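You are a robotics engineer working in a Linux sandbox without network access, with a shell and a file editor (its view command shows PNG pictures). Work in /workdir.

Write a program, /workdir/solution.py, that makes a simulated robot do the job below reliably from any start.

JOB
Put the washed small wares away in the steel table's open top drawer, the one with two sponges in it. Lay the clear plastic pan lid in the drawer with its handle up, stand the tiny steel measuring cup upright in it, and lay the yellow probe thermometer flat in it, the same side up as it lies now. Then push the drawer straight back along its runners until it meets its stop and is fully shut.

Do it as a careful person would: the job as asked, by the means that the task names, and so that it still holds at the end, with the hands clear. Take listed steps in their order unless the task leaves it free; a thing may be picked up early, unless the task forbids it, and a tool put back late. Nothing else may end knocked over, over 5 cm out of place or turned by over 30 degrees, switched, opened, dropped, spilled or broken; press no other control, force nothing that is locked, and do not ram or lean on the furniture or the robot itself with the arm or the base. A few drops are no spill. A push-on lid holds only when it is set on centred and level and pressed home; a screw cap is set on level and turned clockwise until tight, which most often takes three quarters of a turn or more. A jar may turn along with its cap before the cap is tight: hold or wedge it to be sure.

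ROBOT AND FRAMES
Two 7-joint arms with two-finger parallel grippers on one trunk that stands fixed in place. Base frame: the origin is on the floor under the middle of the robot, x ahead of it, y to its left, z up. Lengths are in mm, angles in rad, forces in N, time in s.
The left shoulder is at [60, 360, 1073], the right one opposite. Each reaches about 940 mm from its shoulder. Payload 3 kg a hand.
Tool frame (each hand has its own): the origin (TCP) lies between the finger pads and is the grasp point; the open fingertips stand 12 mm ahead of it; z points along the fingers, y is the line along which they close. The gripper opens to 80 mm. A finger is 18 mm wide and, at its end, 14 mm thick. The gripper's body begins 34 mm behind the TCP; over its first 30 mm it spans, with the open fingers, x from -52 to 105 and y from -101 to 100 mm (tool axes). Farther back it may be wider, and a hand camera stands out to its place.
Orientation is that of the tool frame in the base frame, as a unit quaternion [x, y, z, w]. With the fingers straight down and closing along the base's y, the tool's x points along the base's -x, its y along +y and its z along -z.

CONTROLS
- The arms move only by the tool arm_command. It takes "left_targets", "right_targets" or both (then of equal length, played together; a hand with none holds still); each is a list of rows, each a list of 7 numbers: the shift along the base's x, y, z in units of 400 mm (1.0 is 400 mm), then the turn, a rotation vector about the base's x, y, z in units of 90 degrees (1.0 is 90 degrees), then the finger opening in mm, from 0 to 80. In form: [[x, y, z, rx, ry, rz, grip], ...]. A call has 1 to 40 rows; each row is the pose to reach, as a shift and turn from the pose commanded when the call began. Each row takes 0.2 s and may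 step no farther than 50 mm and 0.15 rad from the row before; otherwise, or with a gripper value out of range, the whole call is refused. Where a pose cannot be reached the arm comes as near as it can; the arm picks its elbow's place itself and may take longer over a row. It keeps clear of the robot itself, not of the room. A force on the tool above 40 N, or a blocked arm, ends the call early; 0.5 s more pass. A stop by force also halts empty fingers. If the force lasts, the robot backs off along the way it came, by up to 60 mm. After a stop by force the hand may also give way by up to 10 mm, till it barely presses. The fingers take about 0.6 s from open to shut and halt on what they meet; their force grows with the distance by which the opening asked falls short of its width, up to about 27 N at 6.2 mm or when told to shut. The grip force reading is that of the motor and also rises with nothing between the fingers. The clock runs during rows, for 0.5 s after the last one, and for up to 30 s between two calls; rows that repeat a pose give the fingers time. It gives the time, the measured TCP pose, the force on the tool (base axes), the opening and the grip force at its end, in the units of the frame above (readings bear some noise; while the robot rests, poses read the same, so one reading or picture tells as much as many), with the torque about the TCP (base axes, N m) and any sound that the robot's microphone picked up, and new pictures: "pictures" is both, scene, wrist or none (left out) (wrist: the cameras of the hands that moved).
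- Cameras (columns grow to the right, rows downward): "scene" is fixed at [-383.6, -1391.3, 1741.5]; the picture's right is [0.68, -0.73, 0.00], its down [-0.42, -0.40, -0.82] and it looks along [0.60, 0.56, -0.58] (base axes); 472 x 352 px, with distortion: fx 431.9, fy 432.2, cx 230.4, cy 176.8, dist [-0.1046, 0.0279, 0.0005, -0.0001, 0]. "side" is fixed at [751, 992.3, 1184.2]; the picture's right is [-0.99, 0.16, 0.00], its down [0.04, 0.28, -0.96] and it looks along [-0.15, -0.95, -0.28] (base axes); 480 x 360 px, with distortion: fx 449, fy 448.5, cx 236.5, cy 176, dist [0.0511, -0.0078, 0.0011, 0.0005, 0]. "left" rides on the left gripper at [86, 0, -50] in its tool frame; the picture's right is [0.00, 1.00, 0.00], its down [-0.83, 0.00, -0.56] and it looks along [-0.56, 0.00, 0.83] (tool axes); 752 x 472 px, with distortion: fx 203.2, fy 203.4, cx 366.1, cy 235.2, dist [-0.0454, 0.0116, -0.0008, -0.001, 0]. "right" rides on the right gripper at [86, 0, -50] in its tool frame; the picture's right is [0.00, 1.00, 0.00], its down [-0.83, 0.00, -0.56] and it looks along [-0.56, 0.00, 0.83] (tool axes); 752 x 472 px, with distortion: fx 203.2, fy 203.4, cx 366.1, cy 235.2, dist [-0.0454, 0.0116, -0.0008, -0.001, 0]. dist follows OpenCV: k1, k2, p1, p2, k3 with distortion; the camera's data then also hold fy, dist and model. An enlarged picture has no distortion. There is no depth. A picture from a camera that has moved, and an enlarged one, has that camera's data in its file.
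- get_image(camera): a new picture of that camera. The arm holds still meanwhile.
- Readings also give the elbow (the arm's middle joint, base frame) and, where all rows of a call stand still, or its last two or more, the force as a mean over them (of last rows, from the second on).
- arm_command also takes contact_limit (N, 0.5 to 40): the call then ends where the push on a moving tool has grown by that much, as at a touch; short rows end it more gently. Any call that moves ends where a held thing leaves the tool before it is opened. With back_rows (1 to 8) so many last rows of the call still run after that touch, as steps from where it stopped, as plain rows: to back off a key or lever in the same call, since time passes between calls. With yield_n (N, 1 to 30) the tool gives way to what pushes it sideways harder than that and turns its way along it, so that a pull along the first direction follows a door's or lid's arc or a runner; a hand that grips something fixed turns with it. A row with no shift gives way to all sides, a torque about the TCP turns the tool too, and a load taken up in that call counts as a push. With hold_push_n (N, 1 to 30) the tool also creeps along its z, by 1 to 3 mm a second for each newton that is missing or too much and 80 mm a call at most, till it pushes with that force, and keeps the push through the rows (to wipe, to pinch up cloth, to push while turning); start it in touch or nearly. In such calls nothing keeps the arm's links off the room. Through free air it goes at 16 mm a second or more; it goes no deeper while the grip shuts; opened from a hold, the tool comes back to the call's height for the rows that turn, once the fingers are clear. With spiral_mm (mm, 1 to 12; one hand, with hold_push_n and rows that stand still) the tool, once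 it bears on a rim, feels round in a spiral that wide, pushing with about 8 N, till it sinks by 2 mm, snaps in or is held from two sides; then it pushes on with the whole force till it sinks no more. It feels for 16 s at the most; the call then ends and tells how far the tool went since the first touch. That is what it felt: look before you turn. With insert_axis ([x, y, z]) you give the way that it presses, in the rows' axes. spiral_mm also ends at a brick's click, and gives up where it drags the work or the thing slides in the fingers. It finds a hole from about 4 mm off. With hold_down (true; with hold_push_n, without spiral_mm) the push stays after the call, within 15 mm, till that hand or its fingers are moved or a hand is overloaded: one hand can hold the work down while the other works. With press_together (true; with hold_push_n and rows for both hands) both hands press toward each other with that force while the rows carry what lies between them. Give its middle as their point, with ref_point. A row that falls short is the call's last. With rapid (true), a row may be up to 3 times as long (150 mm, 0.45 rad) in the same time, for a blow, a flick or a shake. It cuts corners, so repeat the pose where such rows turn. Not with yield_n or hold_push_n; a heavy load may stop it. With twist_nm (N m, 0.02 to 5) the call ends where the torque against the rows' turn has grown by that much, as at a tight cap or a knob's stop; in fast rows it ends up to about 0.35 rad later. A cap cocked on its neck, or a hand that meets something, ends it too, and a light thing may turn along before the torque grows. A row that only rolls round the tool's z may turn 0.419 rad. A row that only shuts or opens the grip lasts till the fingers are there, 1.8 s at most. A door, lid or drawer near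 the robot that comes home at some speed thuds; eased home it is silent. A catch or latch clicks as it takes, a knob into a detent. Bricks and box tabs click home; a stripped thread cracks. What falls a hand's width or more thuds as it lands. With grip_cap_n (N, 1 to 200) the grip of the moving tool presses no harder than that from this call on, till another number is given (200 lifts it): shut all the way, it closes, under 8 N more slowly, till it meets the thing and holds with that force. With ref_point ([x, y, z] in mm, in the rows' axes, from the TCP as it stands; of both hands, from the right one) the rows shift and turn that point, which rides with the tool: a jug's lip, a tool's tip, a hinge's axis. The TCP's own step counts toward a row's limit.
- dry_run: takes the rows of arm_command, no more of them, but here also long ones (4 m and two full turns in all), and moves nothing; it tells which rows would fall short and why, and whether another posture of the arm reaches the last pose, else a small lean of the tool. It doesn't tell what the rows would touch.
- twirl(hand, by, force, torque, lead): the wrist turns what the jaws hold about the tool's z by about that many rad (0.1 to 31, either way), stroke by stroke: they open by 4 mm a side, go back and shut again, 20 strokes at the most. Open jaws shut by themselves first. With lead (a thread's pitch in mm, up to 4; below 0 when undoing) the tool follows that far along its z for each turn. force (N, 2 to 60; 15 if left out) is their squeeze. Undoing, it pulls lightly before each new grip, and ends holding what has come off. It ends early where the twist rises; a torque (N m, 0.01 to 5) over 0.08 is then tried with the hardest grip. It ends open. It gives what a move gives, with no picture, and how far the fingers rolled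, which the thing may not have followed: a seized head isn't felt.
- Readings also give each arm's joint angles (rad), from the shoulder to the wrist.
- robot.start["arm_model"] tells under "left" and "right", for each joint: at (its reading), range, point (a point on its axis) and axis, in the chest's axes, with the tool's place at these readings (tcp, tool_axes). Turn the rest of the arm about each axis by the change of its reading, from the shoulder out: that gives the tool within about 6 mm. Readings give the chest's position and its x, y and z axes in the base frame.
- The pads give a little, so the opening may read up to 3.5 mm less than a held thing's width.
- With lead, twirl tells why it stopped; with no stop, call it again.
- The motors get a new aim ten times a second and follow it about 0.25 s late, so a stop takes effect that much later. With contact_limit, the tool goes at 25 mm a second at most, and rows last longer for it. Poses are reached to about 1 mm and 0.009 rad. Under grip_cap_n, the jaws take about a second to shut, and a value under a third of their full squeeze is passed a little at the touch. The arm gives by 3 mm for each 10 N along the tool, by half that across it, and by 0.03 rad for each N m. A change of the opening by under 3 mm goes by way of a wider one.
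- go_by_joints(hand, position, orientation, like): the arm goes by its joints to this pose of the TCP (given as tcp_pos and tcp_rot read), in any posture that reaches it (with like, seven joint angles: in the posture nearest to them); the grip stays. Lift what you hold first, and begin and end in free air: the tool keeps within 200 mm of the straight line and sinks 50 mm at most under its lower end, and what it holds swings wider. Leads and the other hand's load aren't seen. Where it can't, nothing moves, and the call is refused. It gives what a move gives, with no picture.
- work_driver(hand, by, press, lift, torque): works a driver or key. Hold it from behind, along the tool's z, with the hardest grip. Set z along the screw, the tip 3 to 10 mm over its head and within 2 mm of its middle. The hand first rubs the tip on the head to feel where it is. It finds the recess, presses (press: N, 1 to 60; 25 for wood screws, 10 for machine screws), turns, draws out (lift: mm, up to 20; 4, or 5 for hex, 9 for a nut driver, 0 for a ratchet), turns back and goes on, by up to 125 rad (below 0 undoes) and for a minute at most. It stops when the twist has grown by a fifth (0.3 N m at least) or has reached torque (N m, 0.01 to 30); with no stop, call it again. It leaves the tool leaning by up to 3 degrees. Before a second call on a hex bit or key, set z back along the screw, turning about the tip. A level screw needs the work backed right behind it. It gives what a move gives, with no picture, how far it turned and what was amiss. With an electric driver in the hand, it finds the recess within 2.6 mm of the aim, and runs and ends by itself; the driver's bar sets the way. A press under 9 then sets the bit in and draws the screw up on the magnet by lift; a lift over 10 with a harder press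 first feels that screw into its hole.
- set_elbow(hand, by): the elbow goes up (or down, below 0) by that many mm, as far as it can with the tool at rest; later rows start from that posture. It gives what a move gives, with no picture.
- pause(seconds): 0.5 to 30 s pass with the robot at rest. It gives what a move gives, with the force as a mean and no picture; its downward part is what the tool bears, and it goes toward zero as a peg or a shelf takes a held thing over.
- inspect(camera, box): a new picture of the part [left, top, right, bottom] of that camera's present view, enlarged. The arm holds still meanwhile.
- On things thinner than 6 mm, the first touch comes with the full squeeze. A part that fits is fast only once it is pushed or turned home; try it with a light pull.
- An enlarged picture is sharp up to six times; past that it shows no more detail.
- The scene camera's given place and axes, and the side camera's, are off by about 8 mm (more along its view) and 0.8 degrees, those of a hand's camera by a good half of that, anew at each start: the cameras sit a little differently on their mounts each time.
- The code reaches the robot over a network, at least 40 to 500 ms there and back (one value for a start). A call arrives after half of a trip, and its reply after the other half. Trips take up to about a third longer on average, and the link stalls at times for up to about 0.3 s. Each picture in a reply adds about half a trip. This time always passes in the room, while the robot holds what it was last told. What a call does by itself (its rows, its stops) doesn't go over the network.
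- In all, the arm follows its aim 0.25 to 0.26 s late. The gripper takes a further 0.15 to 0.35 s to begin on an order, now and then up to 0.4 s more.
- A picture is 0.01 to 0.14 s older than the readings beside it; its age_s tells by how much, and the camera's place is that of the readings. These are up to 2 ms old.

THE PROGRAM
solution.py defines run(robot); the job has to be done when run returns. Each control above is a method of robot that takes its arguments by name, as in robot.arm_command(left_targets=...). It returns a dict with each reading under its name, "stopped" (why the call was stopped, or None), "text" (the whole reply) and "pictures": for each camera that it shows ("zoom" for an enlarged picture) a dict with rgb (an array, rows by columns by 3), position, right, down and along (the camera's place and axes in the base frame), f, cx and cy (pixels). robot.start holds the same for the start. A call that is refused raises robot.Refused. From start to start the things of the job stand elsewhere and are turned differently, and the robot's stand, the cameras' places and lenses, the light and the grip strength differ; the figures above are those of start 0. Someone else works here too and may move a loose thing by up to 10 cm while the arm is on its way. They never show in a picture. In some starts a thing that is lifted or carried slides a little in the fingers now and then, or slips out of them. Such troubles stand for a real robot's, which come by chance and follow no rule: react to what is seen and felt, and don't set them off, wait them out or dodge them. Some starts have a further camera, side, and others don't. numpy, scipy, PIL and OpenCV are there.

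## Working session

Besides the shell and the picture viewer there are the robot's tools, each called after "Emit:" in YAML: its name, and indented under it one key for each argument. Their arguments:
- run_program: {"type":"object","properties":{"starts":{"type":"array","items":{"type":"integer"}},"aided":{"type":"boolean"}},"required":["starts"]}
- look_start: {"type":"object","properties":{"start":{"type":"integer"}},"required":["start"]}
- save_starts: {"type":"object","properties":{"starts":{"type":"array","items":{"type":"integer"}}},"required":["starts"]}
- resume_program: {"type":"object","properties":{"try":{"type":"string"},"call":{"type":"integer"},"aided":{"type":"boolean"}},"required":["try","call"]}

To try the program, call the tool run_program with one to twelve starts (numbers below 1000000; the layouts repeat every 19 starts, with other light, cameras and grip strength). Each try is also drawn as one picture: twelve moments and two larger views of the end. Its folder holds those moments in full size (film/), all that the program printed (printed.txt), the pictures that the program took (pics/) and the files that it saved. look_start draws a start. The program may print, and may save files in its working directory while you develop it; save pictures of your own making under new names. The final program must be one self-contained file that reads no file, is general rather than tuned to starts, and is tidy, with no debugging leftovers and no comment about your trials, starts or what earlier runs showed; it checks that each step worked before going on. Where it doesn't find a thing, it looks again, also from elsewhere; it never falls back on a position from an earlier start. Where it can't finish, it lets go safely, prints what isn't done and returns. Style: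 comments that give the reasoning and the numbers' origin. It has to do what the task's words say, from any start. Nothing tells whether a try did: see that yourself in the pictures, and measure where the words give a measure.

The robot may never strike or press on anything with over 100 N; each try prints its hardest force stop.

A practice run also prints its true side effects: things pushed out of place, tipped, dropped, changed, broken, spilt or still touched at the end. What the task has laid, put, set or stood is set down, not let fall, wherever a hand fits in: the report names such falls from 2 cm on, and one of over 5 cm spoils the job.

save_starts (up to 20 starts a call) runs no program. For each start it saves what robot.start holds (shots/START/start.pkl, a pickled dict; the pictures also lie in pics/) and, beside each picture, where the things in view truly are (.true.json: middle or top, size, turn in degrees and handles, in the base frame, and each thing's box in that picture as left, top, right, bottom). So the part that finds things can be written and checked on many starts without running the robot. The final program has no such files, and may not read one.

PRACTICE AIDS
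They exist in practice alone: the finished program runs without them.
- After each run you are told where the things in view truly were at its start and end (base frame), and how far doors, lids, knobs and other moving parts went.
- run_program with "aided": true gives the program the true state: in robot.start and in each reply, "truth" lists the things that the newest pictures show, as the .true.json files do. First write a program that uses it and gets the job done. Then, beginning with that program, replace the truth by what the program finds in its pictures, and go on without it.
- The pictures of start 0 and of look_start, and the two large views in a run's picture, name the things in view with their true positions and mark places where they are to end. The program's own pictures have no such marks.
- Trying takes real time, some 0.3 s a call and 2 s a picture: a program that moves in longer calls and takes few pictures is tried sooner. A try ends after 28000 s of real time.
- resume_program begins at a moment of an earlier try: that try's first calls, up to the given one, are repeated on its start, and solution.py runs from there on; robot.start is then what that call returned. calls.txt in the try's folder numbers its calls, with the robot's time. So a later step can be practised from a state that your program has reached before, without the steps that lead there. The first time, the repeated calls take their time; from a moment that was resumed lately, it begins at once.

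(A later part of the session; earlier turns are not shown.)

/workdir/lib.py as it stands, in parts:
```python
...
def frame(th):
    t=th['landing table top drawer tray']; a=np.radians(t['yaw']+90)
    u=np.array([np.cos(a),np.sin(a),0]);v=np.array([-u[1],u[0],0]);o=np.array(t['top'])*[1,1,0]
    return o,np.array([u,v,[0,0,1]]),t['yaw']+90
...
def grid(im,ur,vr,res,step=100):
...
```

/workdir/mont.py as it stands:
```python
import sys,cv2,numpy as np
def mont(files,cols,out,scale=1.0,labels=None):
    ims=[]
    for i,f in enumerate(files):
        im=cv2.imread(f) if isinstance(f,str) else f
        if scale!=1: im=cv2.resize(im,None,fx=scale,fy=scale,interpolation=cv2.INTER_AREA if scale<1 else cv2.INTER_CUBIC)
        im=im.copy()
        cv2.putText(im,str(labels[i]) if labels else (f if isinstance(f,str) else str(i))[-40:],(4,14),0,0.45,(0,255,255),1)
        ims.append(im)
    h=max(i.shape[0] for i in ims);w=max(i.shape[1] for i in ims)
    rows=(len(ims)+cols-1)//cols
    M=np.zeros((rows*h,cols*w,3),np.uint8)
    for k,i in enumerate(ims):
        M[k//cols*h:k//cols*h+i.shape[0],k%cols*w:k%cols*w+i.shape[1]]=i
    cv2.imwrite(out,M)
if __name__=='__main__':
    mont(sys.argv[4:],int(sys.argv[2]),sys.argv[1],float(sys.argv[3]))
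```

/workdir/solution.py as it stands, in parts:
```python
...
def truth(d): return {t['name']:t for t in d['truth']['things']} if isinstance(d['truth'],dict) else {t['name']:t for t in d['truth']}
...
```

View /workdir/v/a.png

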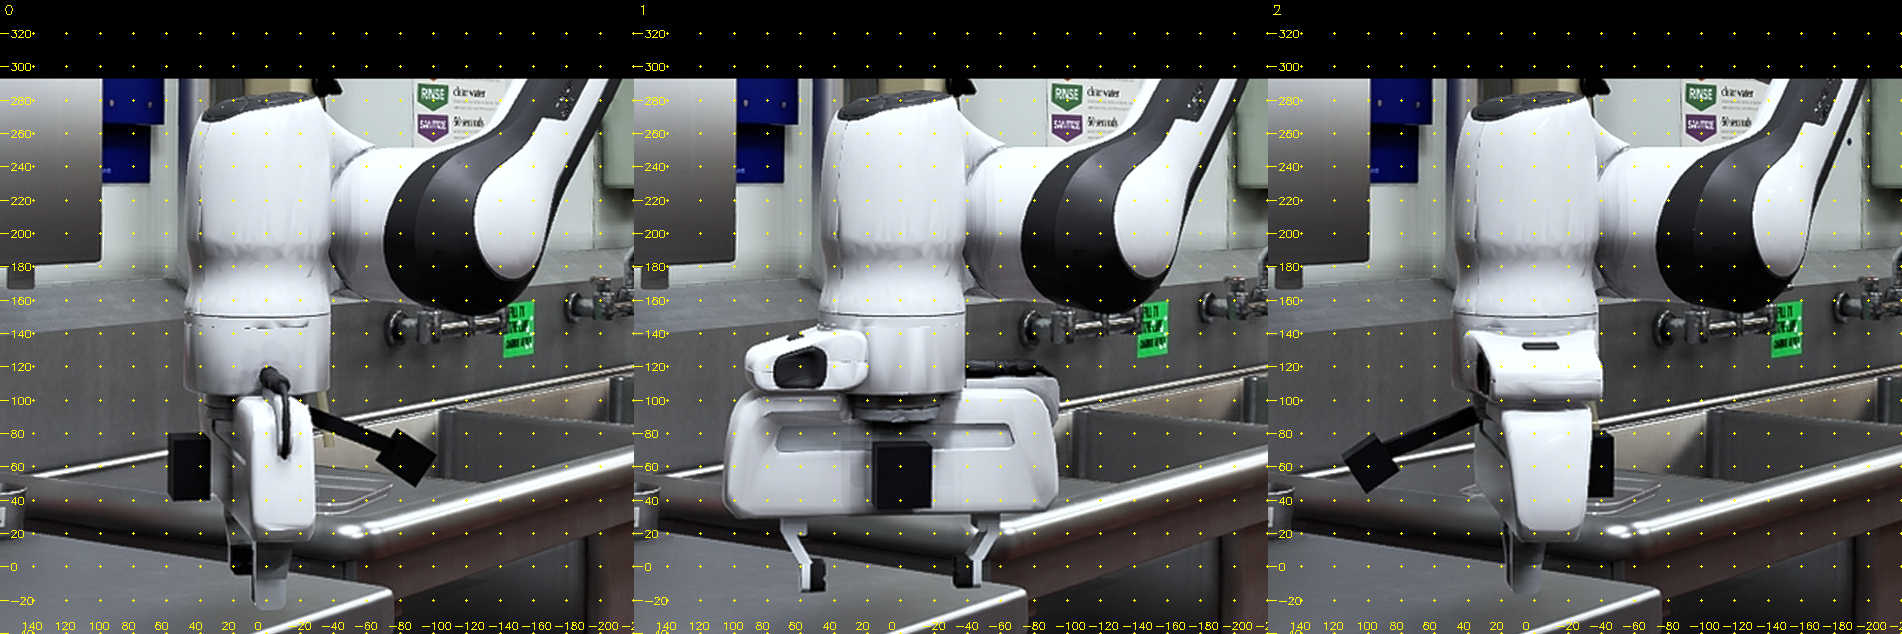

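View /workdir/v/b.png

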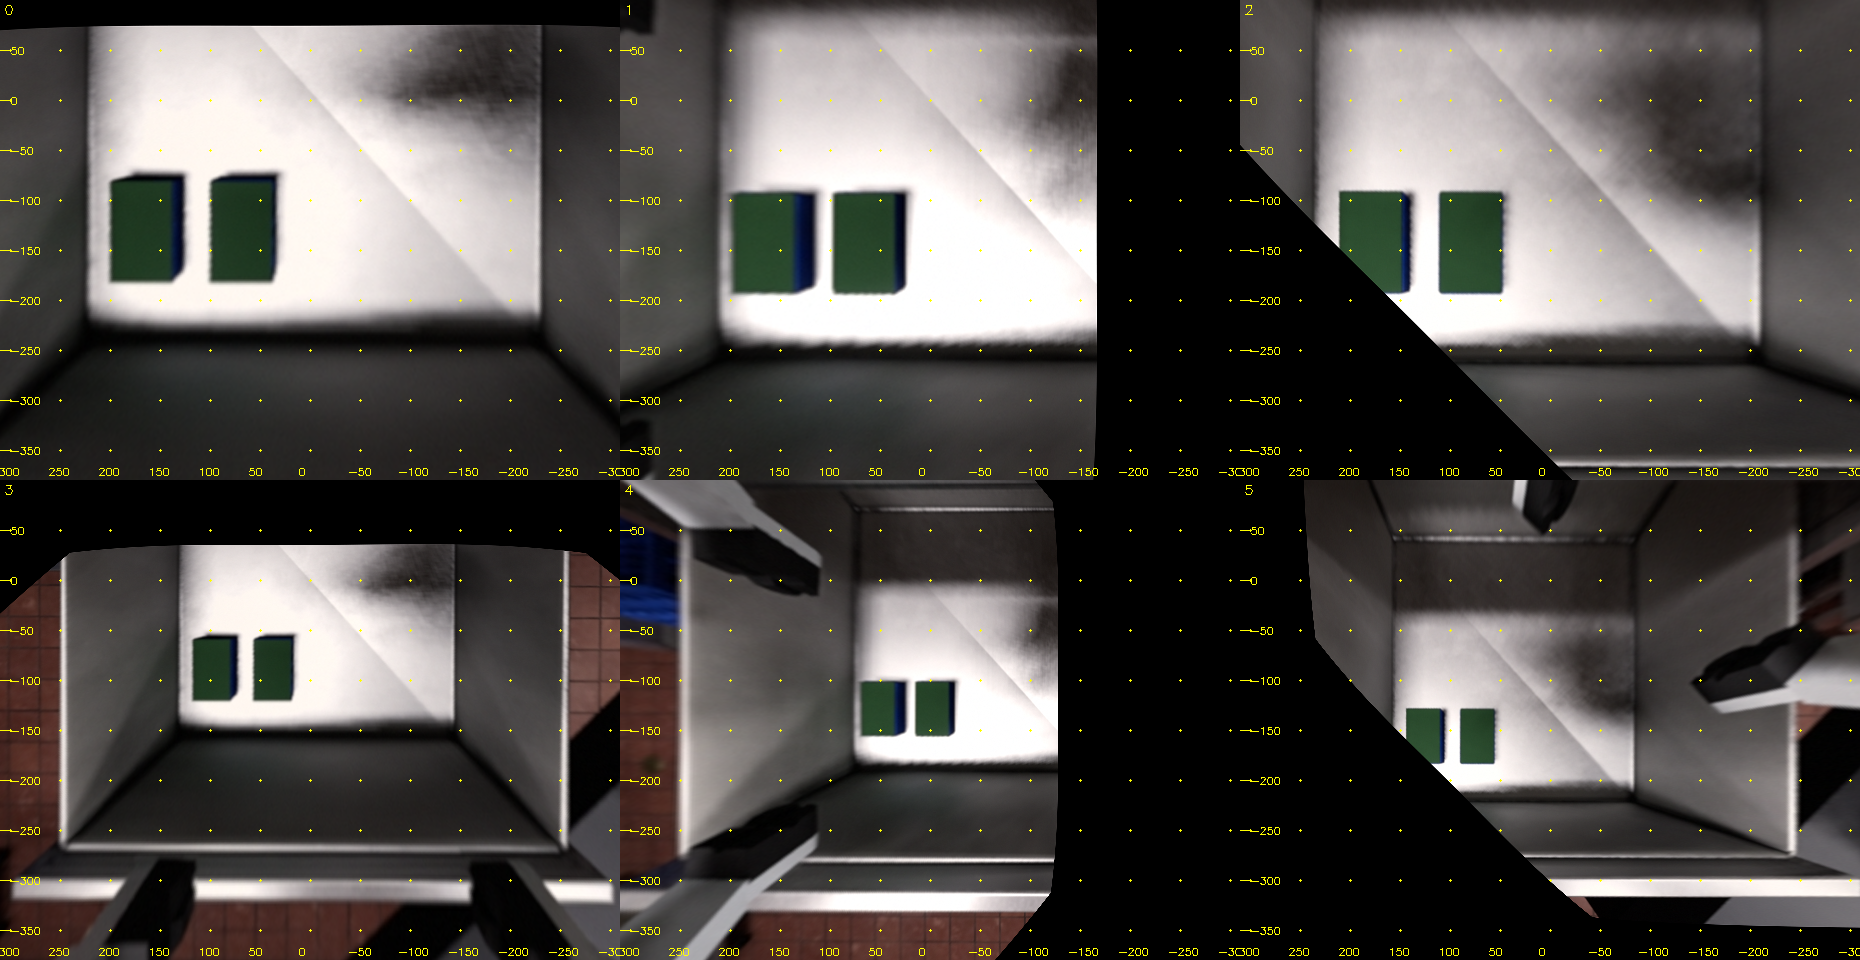

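```bash
cd /workdir; cat > t6.py <<'E'
import numpy as np,itertools
from lib import *
def tool(yaw,tilt=0.0):
    x=np.array([np.cos(yaw),np.sin(yaw),0]);z=np.array([0,0,-1.0]);y=np.cross(z,x)
    return np.stack([x*np.cos(tilt)-z*np.sin(tilt),y,z*np.cos(tilt)+x*np.sin(tilt)],1)
unit=lambda v:v/np.linalg.norm(v,axis=-1,keepdims=True)
HB=np.array([(x,y,z,10) for x in(-22,22) for y in(-92,-46,0,46,92) for z in(-44,-90)]+[(-45,y,z,8) for y in(-10,10) for z in(-46,-72)]+[(88,0,-65,22)]+[(0,0,z,46) for z in range(-130,-260,-20)]+[(x,y,-125,22) for x in(-20,20) for y in(-68,68)],float)
BOX=np.array([[30,900,-298,1500,840,880],[52,900,-298,300,800,840],[-278,255,247,256,600,793],[-278,255,-256,-247,600,793],[-278,-271,-256,256,600,793],[-302,-278,-280,280,600,823],[-190,-90,40,204,625,657]],float)
def clear(S,P,R):
    z=R[:,2];d=P-S;r=unit(d-(d@z)[:,None]*z);W=P-207*z-88*r;D=np.linalg.norm(W-S,axis=1)
    b=unit(S-W);up=unit(np.array([0,0,1.])-b[:,2:3]*b)
    A=np.arccos(np.clip((392.8**2+D**2-326.6**2)/(2*392.8*D),-1,1))+0.21
    f=b*np.cos(A)[:,None]+up*np.sin(A)[:,None];left=np.cross(r,z)
    C=[P[:,None]+HB[:,:3]@R.T];rad=list(HB[:,3])
    for k,t,q in [(-10,0,50),(20,0,52),(50,0,52),(75,0,52),(95,0,37),(90,40,40),(90,80,35),(85,120,35),(80,160,35),(0,220,58),(0,300,58)]:
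        C.append((W+left*k+f*t)[:,None]);rad.append(q)
    C=np.concatenate(C,1)
    dd=np.maximum(np.maximum(BOX[:,0::2]-C[:,:,None],C[:,:,None]-BOX[:,1::2]),0)
    c=(np.linalg.norm(dd,axis=-1)-np.array(rad)[:,None]).min((1,2))
    return c,719.4-D
if __name__=='__main__':
  import matplotlib;matplotlib.use('Agg');import matplotlib.pyplot as plt
E
python3 -c "import matplotlib" ; cat > t7.py <<'E'
from t6 import *
from mont import mont
E
sed -i '/^if __name__/,$d' t6.py; cat >> t7.py <<'E'
us=np.arange(20,-280,-4.);vs=np.arange(250,-250,-4.)
U,V=np.meshgrid(us,vs,indexing='ij');ims=[];lab=[]
for n,S in dict(G=(-203,-869),B=(-253,-720),A=(-252,-520),H=(-490,-468),I=(-490,-367),GL=(-712,-360)).items():
  for z in (639,648,662):
    P=np.stack([U.ravel(),V.ravel(),np.full(U.size,z)],1);best=np.full(U.size,-99.)
    for yaw in np.radians([0,90,180,270]):
        c,m=clear(np.array([*S,1073.]),P,tool(yaw));best=np.maximum(best,np.minimum(c,m*2))
    b=best.reshape(U.shape);im=np.zeros(b.shape+(3,),np.uint8)
    for t,col in[(0,(0,0,120)),(5,(0,0,255)),(10,(0,200,255)),(15,(0,160,0)),(25,(0,255,0))]: im[b>t]=col
    ims.append(grid(cv2.resize(im,None,fx=4,fy=4,interpolation=0),(-280,20),(-250,250),1,50));lab.append(f'        {n} {z}')
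mont(ims,3,'v/a.png',0.8,lab)
E
python3 t7.py
```

```text
Traceback (most recent call last):
  File "<string>", line 1, in <module>
    import matplotlib
ModuleNotFoundError: No module named 'matplotlib'
```

View /workdir/v/a.png

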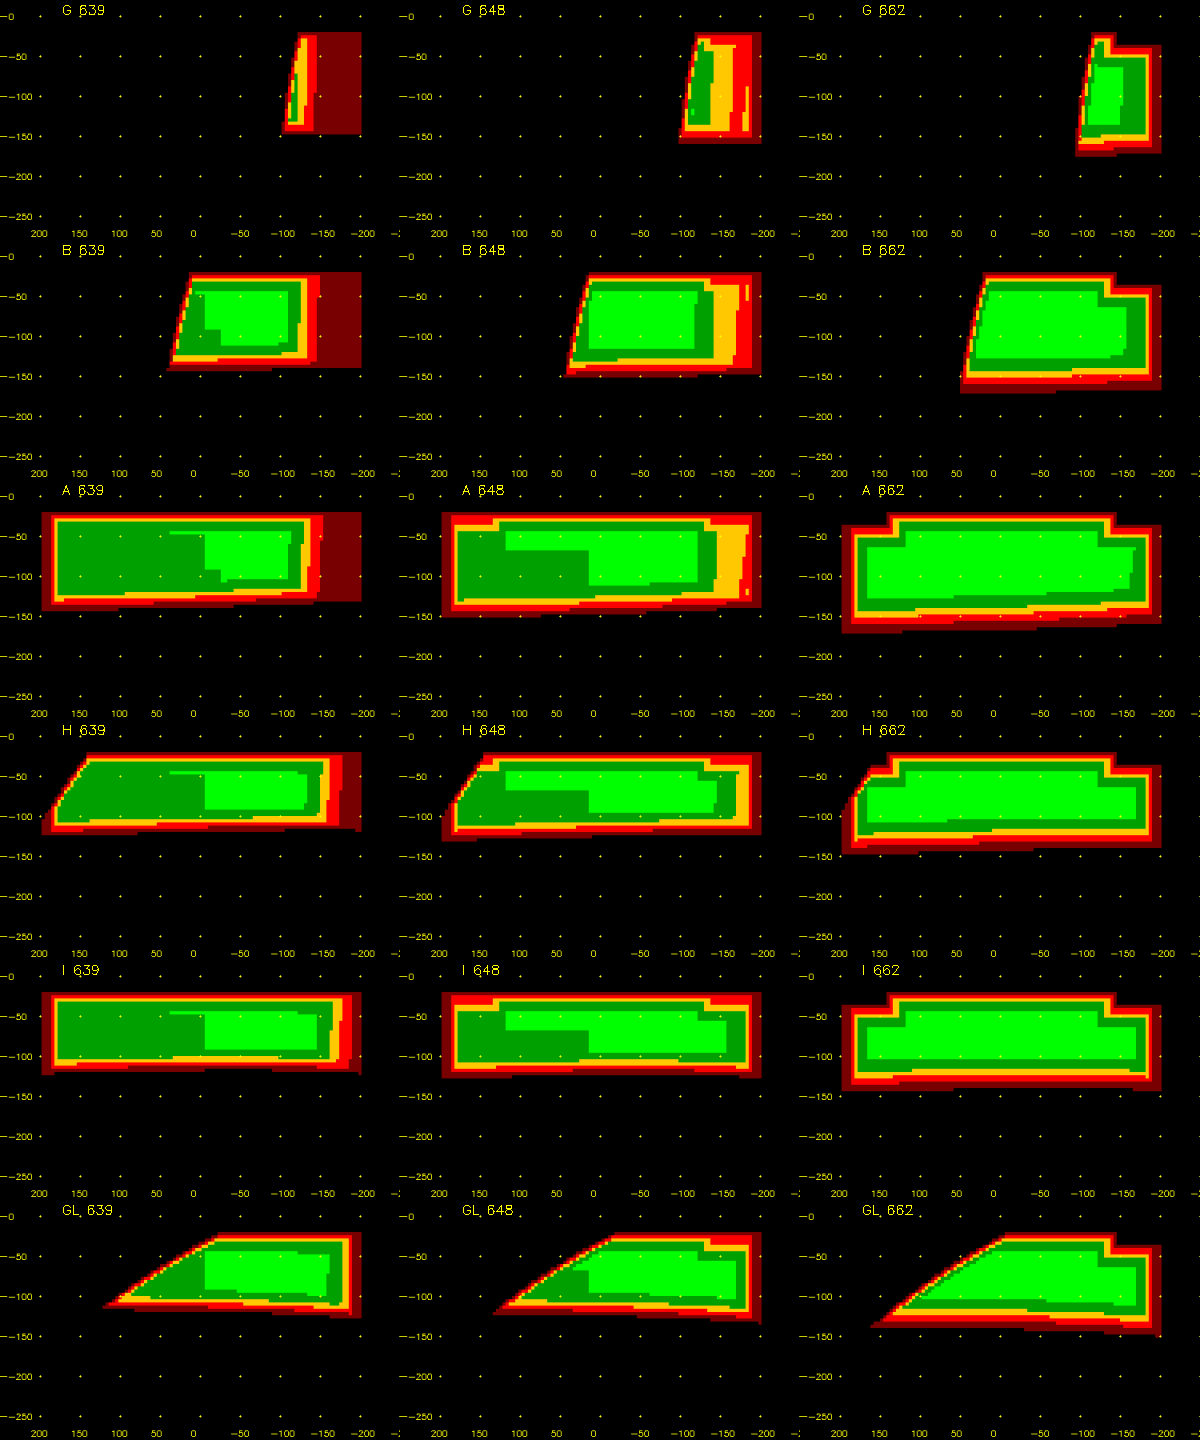

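```bash
cd /workdir; df -h . | tail -1; cat > dev/spy.py <<'E'


# ---- development wrapper (not part of the final program) ----
import json as _json, os as _os, sys as _sys
_run = run
class _Spy:
    def __init__(s, robot):
        s._r = robot; s.start = robot.start; s.Refused = robot.Refused; s.n = 0; s.truth = {}; s.k = 0
        s._keep(robot.start, 'start')
    def _keep(s, d, label):
        for t in d.get('truth') or []: s.truth[t['name']] = t
        for c, p in (d.get('pictures') or {}).items():
            name = f'view_{s.k:03d}_{c}'; s.k += 1
            cv2.imwrite(name + '.png', np.ascontiguousarray(p['rgb'][..., ::-1]))
            m = {k: (v.tolist() if hasattr(v, 'tolist') else v) for k, v in p.items() if k != 'rgb'}
            m.update(label=label, call=s.n, truth=s.truth, fresh=[t['name'] for t in d.get('truth') or []], width=d.get(c + '_width'), tcp=d.get(c + '_tcp_pos'), rot=d.get(c + '_tcp_rot'))
            _json.dump(m, open(name + '.json', 'w'), default=lambda o: o.tolist())
    def __getattr__(s, name):
        f = getattr(s._r, name)
        def call(**k):
            fr = _sys._getframe(1); st = []
            while fr and fr.f_code.co_name != 'run': st.append(fr.f_code.co_name); fr = fr.f_back
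            label = '<'.join(x for x in st if x not in ('call', 'send', 'move', 'play'))
            d = f(**k); s.n += 1
            s._keep(d, label)
            h = 'left' if ('left_targets' in k or k.get('hand') == 'left' or k.get('camera') == 'left') else 'right'
            extra = [l[:170] for l in d.get('text', '').split('\n') if l and not l.startswith(('left_', 'right_', 'chest', 'time_s', 'left joints allow', 'right joints allow', 'picture'))]
            with open('log.txt', 'a') as o:
                print(s.n, d.get('time_s'), name[:8], h[0], label[:50], d.get(h + '_tcp_pos'), 'F', d.get(h + '_force'), 'w', d.get(h + '_width'), d.get(h + '_gripper_force'), 'q', [round(x, 2) for x in d.get(h + '_joint angles', [])], 'E', d.get(h + '_elbow'), *extra, file=o)
            return d
        return call
def run(robot):
    _run(_Spy(robot))
E
cat > dev/a_motion.py <<'E'
import numpy as np
import cv2
from scipy.spatial.transform import Rotation as Rot

UP = np.array([0.0, 0.0, 1.0])
TABLE, BOARD, FLOOR = 880.0, 840.0, 625.0
UPPER_ARM, FOREARM, TOOL_LENGTH, WRIST_OFFSET = 326.6, 392.8, 207.0, 88.0


def unit(v):
    return v / np.linalg.norm(v, axis=-1, keepdims=True)


def heading(angle):
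    return np.array([np.cos(angle), np.sin(angle)])


def bearing(v):
    return np.arctan2(v[1], v[0])


def wrap(angle):
    return (angle + np.pi) % (2 * np.pi) - np.pi


def at(xy, z):
    return np.array([xy[0], xy[1], z], float)


def tool_axes(yaw, lean=(0.0, 0.0)):
    c, s = heading(yaw)
    upright = np.array([[c, s, 0], [s, -c, 0], [0, 0, -1.0]])
    return Rot.from_rotvec([lean[1], -lean[0], 0]).as_matrix() @ upright


def yaw_and_lean(axes):
    z = axes[:, 2]
    lean = z[:2] / max(np.hypot(*z[:2]), 1e-9) * np.arccos(np.clip(-z[2], -1, 1))
    x = Rot.from_rotvec([-lean[1], lean[0], 0]).apply(axes[:, 0])
    return bearing(x), lean


class Frame:
    def __init__(self, x=0.0, y=0.0, yaw=0.0):
        self.origin = np.array([x, y, 0.0])
        self.yaw = yaw
        self.axes = Rot.from_rotvec([0, 0, yaw]).as_matrix()

    def point(self, base_point):
        return (np.asarray(base_point, float) - self.origin) @ self.axes


class Arm:
    def __init__(self, robot, side):
        self.robot, self.side = robot, side
        self.sign = 1 if side == 'right' else -1
        self.frame = Frame()
        self.reading = robot.start
        self.grip = 80.0

    @property
    def shoulder(self):
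        return self.frame.point([60, -360 * self.sign, 1073])

    @property
    def pos(self):
        return self.frame.point(self.reading[self.side + '_tcp_pos'])

    @property
    def axes(self):
        return self.frame.axes.T @ Rot.from_quat(self.reading[self.side + '_tcp_rot']).as_matrix()

    @property
    def force(self):
        return np.array(self.reading[self.side + '_force']) @ self.frame.axes

    @property
    def width(self):
        return self.reading[self.side + '_width']

    def outward(self, p):
        return bearing(np.asarray(p)[:2] - self.shoulder[:2])

    def roll(self, p, yaw):
        middle = self.sign * np.pi / 4
        return wrap(yaw - self.outward(p) - np.pi - middle)

    def slack(self, p, axes):
        z = axes[:, 2]
        d = p - self.shoulder
        wrist = d - TOOL_LENGTH * z - WRIST_OFFSET * unit(d - (d @ z)[..., None] * z)
        return UPPER_ARM + FOREARM - np.linalg.norm(wrist, axis=-1)

    def send(self, rows, **options):
        self.reading = self.robot.arm_command(**{self.side + '_targets': rows}, **options)
        return self.reading

    def move(self, p, yaw=None, lean=None, grip=None, step=45.0, **options):
        p = np.asarray(p, float)
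        self.grip = self.grip if grip is None else grip
        p0 = self.pos
        yaw0, lean0 = yaw_and_lean(self.axes)
        lean = lean0 if lean is None else np.asarray(lean, float)
        if yaw is None:
            turn = 0.0
        else:
            turn = wrap(self.outward(p) - self.outward(p0)) + self.roll(p, yaw) - self.roll(p0, yaw0)
        n = int(max(np.linalg.norm(p - p0) / step, np.hypot(turn, np.linalg.norm(lean - lean0)) / 0.13)) + 1
        poses = [(p0 + (p - p0) * k / n, tool_axes(yaw0 + turn * k / n, lean0 + (lean - lean0) * k / n)) for k in range(n + 1)]
        pictures = options.pop('pictures', None)
        for first in range(0, n, 22):
            (origin, axes), chunk = poses[first], poses[first + 1:first + 23]
            rows = [[*(self.frame.axes @ (q - origin) / 400),
                     *(self.frame.axes @ Rot.from_matrix(r @ axes.T).as_rotvec() / (np.pi / 2)), self.grip]
                    for q, r in chunk]
            if pictures and first + 22 >= n:
                options['pictures'] = pictures
            if self.send(rows, **options)['stopped']:
                break
        return self.reading

    def shift(self, by, step=20.0, **options):
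        by = self.frame.axes @ np.asarray(by, float)
        n = min(int(np.linalg.norm(by) / step) + 1, 40)
        return self.send([[*(by * k / n / 400), 0, 0, 0, self.grip] for k in range(1, n + 1)], **options)

    def fingers(self, opening, **options):
        self.grip = float(opening)
        return self.send([[0, 0, 0, 0, 0, 0, self.grip]] * 3, **options)
E
cat > dev/a_job.py <<'E'

def true_frame(T):
    t=T['landing table top drawer tray'];a=np.radians(t['yaw']+90)
    return Frame(*(np.array(t['top'][:2])+30*heading(a)),a)
NAMES=dict(lid='clear pan lid',cup='tiny measuring cup',th='probe thermometer')
def where(R,k):
    t=R.robot.truth[NAMES[k]];p=R.frame.point(t['centre']);yaw=np.radians(t['yaw'])-R.frame.yaw
    if k=='th': p[:2]-=55*heading(yaw)
    print('  truth',k,np.round(p),round(np.degrees(wrap(yaw))),'tilt',t['tilt'],t['foot_top_z'])
    return p[:2],yaw
def best_yaw(R,p,axis):
    return min((axis,axis+np.pi),key=lambda y:abs(R.roll(p,y)))
def tilt_for(R,p,margin=6):
    o=R.outward(p)
    for t in np.radians(np.arange(0,48,1)):
        if R.slack(p,tool_axes(o,t*heading(o)))>margin: break
    return t
def within(R,p,yaw,lean):
    p=p.copy();d=at(heading(R.outward(p)),0)
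    while R.slack(p,tool_axes(yaw,lean))<10: p-=3*d
    return p
def survey(R):
    for p,roll in [((-150,-150,1000),-80),((-200,-200,1020),0),((-150,-150,1000),90),((-150,-150,1000),180)]:
        R.move(p,R.outward(p)+np.pi+np.radians(roll),(0,0),pictures='wrist')
    for tgt in [(280,-60),(400,-700)]:
        o=R.outward(tgt);p=at(np.array(tgt)-170*heading(o),1060)
        R.move(within(R,p,o,0.85*heading(o)),o,0.85*heading(o),pictures='wrist')
def drag(R,k,xy,top):
    o=R.outward(xy);d=heading(o)
    t=tilt_for(R,at(xy,top+40),8);lean=t*d
    tip=lambda q,z:at(q-d*(12*np.sin(t)-9*np.cos(t)),z+12*np.cos(t)+9*np.sin(t))
    R.move(within(R,tip(xy,top+90),o,lean),o,lean,grip=80,pictures='wrist')
    R.move(tip(xy,top+12),o,lean,grip=0)
    r=R.move(tip(xy,top-10),o,lean,step=2,contact_limit=4)
    print('drag tilt',np.degrees(t),r['stopped'],R.pos-tip(xy,top),R.force)
    for i in range(3):
        R.shift(at(-d*40,0),step=10);print(R.force,R.pos)
    R.shift([0,0,60]);R.fingers(80,pictures='wrist');where(R,k)
def fetch(R,k):
    ground,h,opening=dict(lid=(BOARD,23,50),cup=(TABLE,35,80),th=(TABLE,16,65))[k]
    for _ in range(4):
        xy,axis=where(R,k);p=at(xy,ground+h)
        if R.slack(p,tool_axes(0))>8:
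            yaw=best_yaw(R,p,axis if k!='cup' else R.outward(p))
            R.move(at(R.pos,max(R.pos[2],990)))
            R.move(within(R,p+[0,0,110],yaw,(0,0)),yaw,(0,0),grip=80,pictures='wrist')
            R.move(p+[0,0,35],yaw,(0,0),grip=opening,pictures='wrist')
            xy2,_=where(R,k)
            if np.linalg.norm(xy2-xy)>4: continue
            r=R.move(p,yaw,(0,0),step=5,contact_limit=6);print(k,'down',r['stopped'],R.pos-p)
            R.fingers(0);print('width',R.width)
            R.move(p+[0,0,25],step=10)
            R.move(within(R,at(p,975),yaw,(0,0)),pictures='wrist');where(R,k);print('width',R.width)
            return h,wrap(axis-yaw)
        R.move(at(R.pos,max(R.pos[2],990)))
        if k=='cup':
            o=R.outward(p);d=heading(o);t=tilt_for(R,p,8);lean=t*d;p=at(xy-d*4*np.sin(t),ground+31)
            print('cup tilt',np.degrees(t),R.slack(p,tool_axes(o,lean)))
            z=tool_axes(o,lean)[:,2]
            R.move(p-110*z+[0,0,20],o,lean,grip=80,pictures='wrist')
            R.move(p-50*z,o,lean,pictures='wrist')
            r=R.move(p,o,lean,step=5,contact_limit=6);print(r['stopped'],R.pos-p)
            R.fingers(0,pictures='wrist');print('width',R.width)
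            R.shift([0,0,10],step=5)
            dist=np.linalg.norm(xy-R.shoulder[:2])-770
            R.shift(at(-d*dist,0),step=20)
            r=R.shift([0,0,-16],step=2,contact_limit=3);print(r['stopped'],R.pos)
            R.fingers(80);R.shift(-70*z,pictures='wrist')
        else:
            drag(R,k,xy-heading(R.outward(xy))*(0 if k=='th' else 50),ground+(18 if k=='th' else 8))
def place(R,k,xy,yaw,h,opening):
    if k=='lid': R.move((190,-380,975));R.move((150,-200,975))
    entry=np.array([-125,xy[1]])
    R.move(within(R,at(entry,960),yaw,(0,0)),yaw,(0,0))
    R.reading=R.robot.set_elbow(hand='right',by=200)
    R.move(at(entry,790),yaw,(0,0),pictures='wrist')
    R.move(at(xy,FLOOR+h+45),yaw,(0,0),step=25)
    R.move(at(xy,FLOOR+h+12),yaw,(0,0),step=25)
    r=R.move(at(xy,FLOOR+h-8),yaw,(0,0),step=2,contact_limit=3);print(k,'set',r['stopped'],R.pos,R.force,R.width)
    R.fingers(opening);R.shift([0,0,45 if k=='cup' else 30],pictures='wrist');where(R,k)
def run(robot):
    L,R=Arm(robot,'left'),Arm(robot,'right')
    L.move((330,430,1200),np.pi+0.3,(0,0))
    R.frame=L.frame=true_frame(robot.truth);R.reading=L.reading
    survey(R)
    h,_=fetch(R,'lid')
    place(R,'lid',np.array([-68,-124]),np.pi,h,50)
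    lean=np.array([-0.2,0]) if R.shoulder[0]<-400 else np.array([-0.05,0])
    R.move((-174,-124,680),np.pi,lean)
    r=R.move((-174,-124,641),np.pi,lean,step=4,contact_limit=5);print('push down',r['stopped'],R.pos)
    r=R.move((-62,-124,639.5),np.pi,(0,0),step=6,contact_limit=8);print('push',r['stopped'],R.pos,R.force)
    R.move((-120,-124,700),np.pi,(0,0),grip=80,pictures='wrist');where(R,'lid')
    R.move((-125,-124,960),pictures='wrist')
    h,_=fetch(R,'cup')
    G=R.shoulder[1]<-800
    place(R,'cup',np.array([-155,-180] if G else [-110,-15]),np.pi/2,h,80)
    R.move(at((-125,R.pos[1]),760));R.move(at(R.pos,960),pictures='wrist')
    h,rel=fetch(R,'th')
    place(R,'th',np.array([-115,-118]),np.pi-rel,h,46)
    R.move(at((-125,R.pos[1]),760),pictures='wrist');R.move(at(R.pos,980),grip=80,pictures='wrist')
    R.move((-100,-450,1150),pictures='wrist')
    L.reading=R.reading
    v=np.clip(L.shoulder[1],-60,60)
    L.move((-370,v,1000),np.pi,(0.2,0),grip=0)
    L.move((-370,v,800),np.pi,(0.2,0),pictures='wrist')
    r=L.move((-300,v,800),np.pi,(0.2,0),step=4,contact_limit=3);print('touch',r['stopped'],L.pos,L.force)
    r=L.move((-150,v,795),np.pi,(0.9,0),step=8);print(r['stopped'],L.pos,L.force)
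    r=L.move((-50,v,770),np.pi,(1.05,0),step=8);print(r['stopped'],L.pos,L.force)
    r=L.move((5,v,770),np.pi,(1.05,0),step=2,contact_limit=15);print(r['stopped'],L.pos,L.force)
    L.shift([-100,0,30]);L.move((-200,v,1000),np.pi,(0,0),grip=80,pictures='both')
E
cat dev/a_motion.py dev/a_job.py dev/spy.py > solution.py
```

```text
/dev/vda        252G  1.6G   80G   2% /
```

Emit:
run_program:
  starts: [5]
  aided: true

```text
start 5: the program ran to its end; ended at 221 s after 105 calls; force stops 1, the hardest at 40 N; side effects: probe doesn't lie flat; picture: runs/007_start5/film.png
truly, at the start (base frame, mm): clear pan lid middle [564.0, -1056.0, 852.0], turned 110.0 degrees; landing table top drawer tray top [712.0, -65.0, 625.0], turned -135.0 degrees; tiny measuring cup middle [991.0, -373.0, 900.0], turned -98.0 degrees; probe thermometer middle [903.0, -191.0, 889.0], turned 92.0 degrees; landing table top drawer middle [641.0, 6.0, 685.0], slid to 330.0 (shut 0.0, open 440.0)
truly, at the end (base frame, mm): clear pan lid middle [831.0, -358.0, 636.0], turned 135.0 degrees; tiny measuring cup middle [878.0, -249.0, 644.0], turned 120.0 degrees; probe thermometer middle [755.0, -275.0, 643.0], turned 139.0 degrees; landing table top drawer middle [874.0, -227.0, 685.0], slid to 0.0 (shut 0.0, open 440.0)
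truly, parts that move: landing table top drawer slides from 0 (shut) to 440 (open) mm: 330 at the start, -0 to 330 on the way, 0 at the end; sanitizer pail bail turns from 0 (shut) to 220 (open) degrees: -0 at the start, -0 to -0 on the way, -0 at the end; landing table middle drawer slides from 0 (shut) to 440 (open) mm: -0 at the start, -0 to -0 on the way, -0 at the end; suds pail bail turns from 0 (shut) to 220 (open) degrees: -0 at the start, -0 to -0 on the way, -0 at the end
 as much as was asked; the commanded pose now lies on the row's line, as far along as the tool got [ 265.00494911 -136.47160877  911.3       ]
  truth cup [ 269. -132.  900.] -53 tilt 0 [880.0, 920.0]
  truth cup [ 269. -132.  900.] -53 tilt 0 [880.0, 920.0]
cup down None [ 0.84852814  0.14142136 -0.3       ]
width 58.0
  truth cup [ 269. -132.  960.] -54 tilt 0 [940.0, 981.0]
width 58.0
cup set stopped in row 8 (right hand): the force on the tool changed by as much as was asked; the commanded pose now lies on the row's line, as far along as the tool got [-110.61017306  -14.70782105  660.2       ] [-0.14142136  0.14142136 -0.1       ] 56.6
  truth cup [-111.  -13.  644.] 165 tilt 0 [624.0, 664.0]
  truth th [234.   8. 889.] 137 tilt 0 [880.0, 898.0]
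drag tilt 17.0 stopped in row 9 (right hand): the force on the tool changed by as much as was asked; the commanded pose now lies on the row's line, as far along as the tool got [ 0.17215152 -0.41532041  0.19299759] [-0.91923882  0.21213203  1.        ]
[-0.49497475  0.6363961   2.        ] [212.53762595 -19.94041123 912.3       ]
[0.07071068 0.07071068 0.9       ] [188.28386335 -51.54808435 912.4       ]
[-0.56568542 -0.42426407 -0.1       ] [164.66649686 -83.65073221 911.6       ]
  truth th [191. -49. 889.] 136 tilt 0 [880.0, 898.0]
  truth th [191. -49. 889.] 136 tilt 0 [880.0, 898.0]
  truth th [191. -49. 889.] 136 tilt 0 [880.0, 898.0]
th down None [1.23637226 0.94168301 0.1       ]
width 31.4
  truth th [191. -49. 968.] 136 tilt 0 [959.0, 977.0]
width 31.4
th set stopped in row 2 (right hand): the force on the tool changed by as much as was asked; the commanded pose now lies on the row's line, as far along as the tool got [-114.49926035 -115.75338008  663.7       ] [0.14142136 0.56568542 2.5       ] 31.4
  truth th [-121. -115.  644.] -177 tilt 10 [617.0, 671.0]
touch stopped in row 11 (left hand): the force on the tool changed by as much as was asked; the commanded pose now lies on the row's line, as far along as the tool got [-335.18728676  -58.97270555  799.4       ] [-0.49497475  0.6363961   0.2       ]
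None [-150.8445489   -60.31620844  796.2       ] [-3.8890873   0.07071068 -0.6       ]
None [-49.02117241 -60.31620844 769.4       ] [0.21213203 0.07071068 1.5       ]
stopped in row 22 (left hand): the force on the tool passed its limit at 40 N (the readings are from after the stop); the commanded pose is now the measured one [ -9.6353247 -60.1040764 768.9      ] [-0.56568542 -1.55563492 -1.5       ]
```

```bash
cd /workdir; cut -c1-150 runs/007_start5/printed.txt | head -32; cut -c1-260 runs/007_start5/log.txt | grep -n -E "set_elbo|short|sound|thud|click|slid" | cut -c1-330; tail -5 runs/007_start5/log.txt | cut -c1-400
```

```text
  truth lid [ 566. -805.  852.] 155 tilt 0 [840.0, 864.0]
drag tilt 3.0000000000000004 stopped in row 12 (right hand): the force on the tool changed by as much as was asked; the commanded pose now lies on the
[ 0.14142136 -0.70710678  2.        ] [ 485.19800077 -791.53533086  856.8       ]
[ 0.91923882 -0.6363961   1.2       ] [ 445.38788899 -785.80776593  856.8       ]
[ 0.21213203 -0.77781746  2.1       ] [ 405.86061992 -780.64588643  856.6       ]
  truth lid [ 461. -791.  852.] 155 tilt 0 [840.0, 864.0]
  truth lid [ 461. -791.  852.] 155 tilt 0 [840.0, 864.0]
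  truth lid [ 461. -791.  852.] 155 tilt 0 [840.0, 864.0]
lid down None [-0.21213203 -0.07071068  0.1       ]
width 9.2
  truth lid [ 461. -791.  963.] 155 tilt 0 [951.0, 975.0]
width 9.2
lid set stopped in row 4 (right hand): the force on the tool changed by as much as was asked; the commanded pose now lies on the row's line, as far al
  truth lid [ -68. -123.  636.] -180 tilt 0 [624.0, 648.0]
push down stopped in row 10 (right hand): the arm was blocked (forearm on something outside); the commanded pose is now the measured one [-173.8962299
push stopped in row 2 (right hand): the arm was blocked; the commanded pose is now the measured one [-170.36069607 -122.82444789  649.1       ] [-0.14
  truth lid [ -68. -123.  636.] -180 tilt 0 [624.0, 648.0]
  truth cup [385. -21. 900.] -53 tilt 0 [880.0, 920.0]
cup tilt 47.0 -2.4035859713286527
None [-1.93324787 -1.84959005 -0.3       ]
width 57.3
stopped in row 3 (right hand): the force on the tool changed by as much as was asked; the commanded pose now lies on the row's line, as far along as t
  truth cup [ 269. -132.  900.] -53 tilt 0 [880.0, 920.0]
  truth cup [ 269. -132.  900.] -53 tilt 0 [880.0, 920.0]
cup down None [ 0.84852814  0.14142136 -0.3       ]
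width 58.0
  truth cup [ 269. -132.  960.] -54 tilt 0 [940.0, 981.0]
width 58.0
cup set stopped in row 8 (right hand): the force on the tool changed by as much as was asked; the commanded pose now lies on the row's line, as far al
  truth cup [-111.  -13.  644.] 165 tilt 0 [624.0, 664.0]
  truth th [234.   8. 889.] 137 tilt 0 [880.0, 898.0]
drag tilt 17.0 stopped in row 9 (right hand): the force on the tool changed by as much as was asked; the commanded pose now lies on the row's line, as
28:28 67.0 set_elbo r place [555.5, -86.6, 958.5] F [0.0, -0.4, -1.6] w 9.0 42.2 q [1.39, 0.31, -0.92, 2.12, 0.34, 0.86, 1.06] E [149.0, -229.7, 1357.9] right hand out of reach, approached as far as the arm can: row 1
46:46 102.2 arm_comm r shift<fetch [985.6, -372.7, 911.2] F [1.0, 0.8, 0.1] w 57.3 41.5 q [-0.06, 1.43, 0.15, 0.48, -0.2, 0.41, -3.08] E [385.2, -367.7, 1035.0] right hand out of reach, approached as far as the arm can: row 1 (row 1: the arm is stretched; short b
61:61 134.3 set_elbo r place [634.7, -8.6, 960.1] F [0.0, -0.9, -0.3] w 57.1 37.5 q [0.32, 0.5, 0.26, 1.68, -0.15, 0.98, -3.29] E [264.6, -266.3, 1310.7] right hand out of reach, approached as far as the arm can: row 1 stops so far: 2
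87:87 179.3 set_elbo r place [561.2, -81.4, 960.6] F [0.4, -0.9, -0.2] w 31.4 42.3 q [0.44, 0.21, 0.07, 2.1, -0.02, 0.83, -1.83] E [186.4, -293.6, 1366.5] right hand out of reach, approached as far as the arm can: row 1 stops so far: 2
103:103 216.4 arm_comm l  [683.9, -121.9, 768.9] F [-1.5, -0.7, -1.5] w 0.7 1.2 q [1.15, 1.18, -0.61, 1.37, 2.69, 0.44, -2.19] E [231.0, 88.7, 1130.5] heard: thud stops so far: 3, the hardest at 40 N stopped in row 22 (left hand): the force on the tool passed its 
101 207.7 arm_comm l  [583.9, -22.2, 796.2] F [-2.7, 2.8, -0.6] w 0.1 32.5 q [1.31, 0.81, -0.66, 1.98, 2.63, 0.53, -2.3] E [181.3, 107.3, 1244.7] stops so far: 2
102 211.2 arm_comm l  [655.9, -94.2, 769.4] F [0.2, -0.1, 1.5] w 0.1 32.7 q [1.22, 1.09, -0.64, 1.58, 2.76, 0.54, -2.28] E [213.0, 86.1, 1162.3] stops so far: 2
103 216.4 arm_comm l  [683.9, -121.9, 768.9] F [-1.5, -0.7, -1.5] w 0.7 1.2 q [1.15, 1.18, -0.61, 1.37, 2.69, 0.44, -2.19] E [231.0, 88.7, 1130.5] heard: thud stops so far: 3, the hardest at 40 N stopped in row 22 (left hand): the force on the tool passed its limit at 40 N (the readings are from after the stop); the commanded pose is now the measured one
104 218.3 arm_comm l shift [613.4, -51.9, 799.1] F [0.4, 0.4, 0.5] w 0.0 0.0 q [1.31, 0.9, -0.69, 1.88, 2.78, 0.63, -2.36] E [183.2, 96.7, 1217.1] stops so far: 3, the hardest at 40 N
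105 221.0 arm_comm l  [548.8, 13.1, 1000.6] F [0.1, 0.3, 0.1] w 79.6 0.1 q [1.59, 0.42, -1.06, 1.95, 0.44, 1.02, -0.46] E [128.7, 192.6, 1344.6] stops so far: 3, the hardest at 40 N
```

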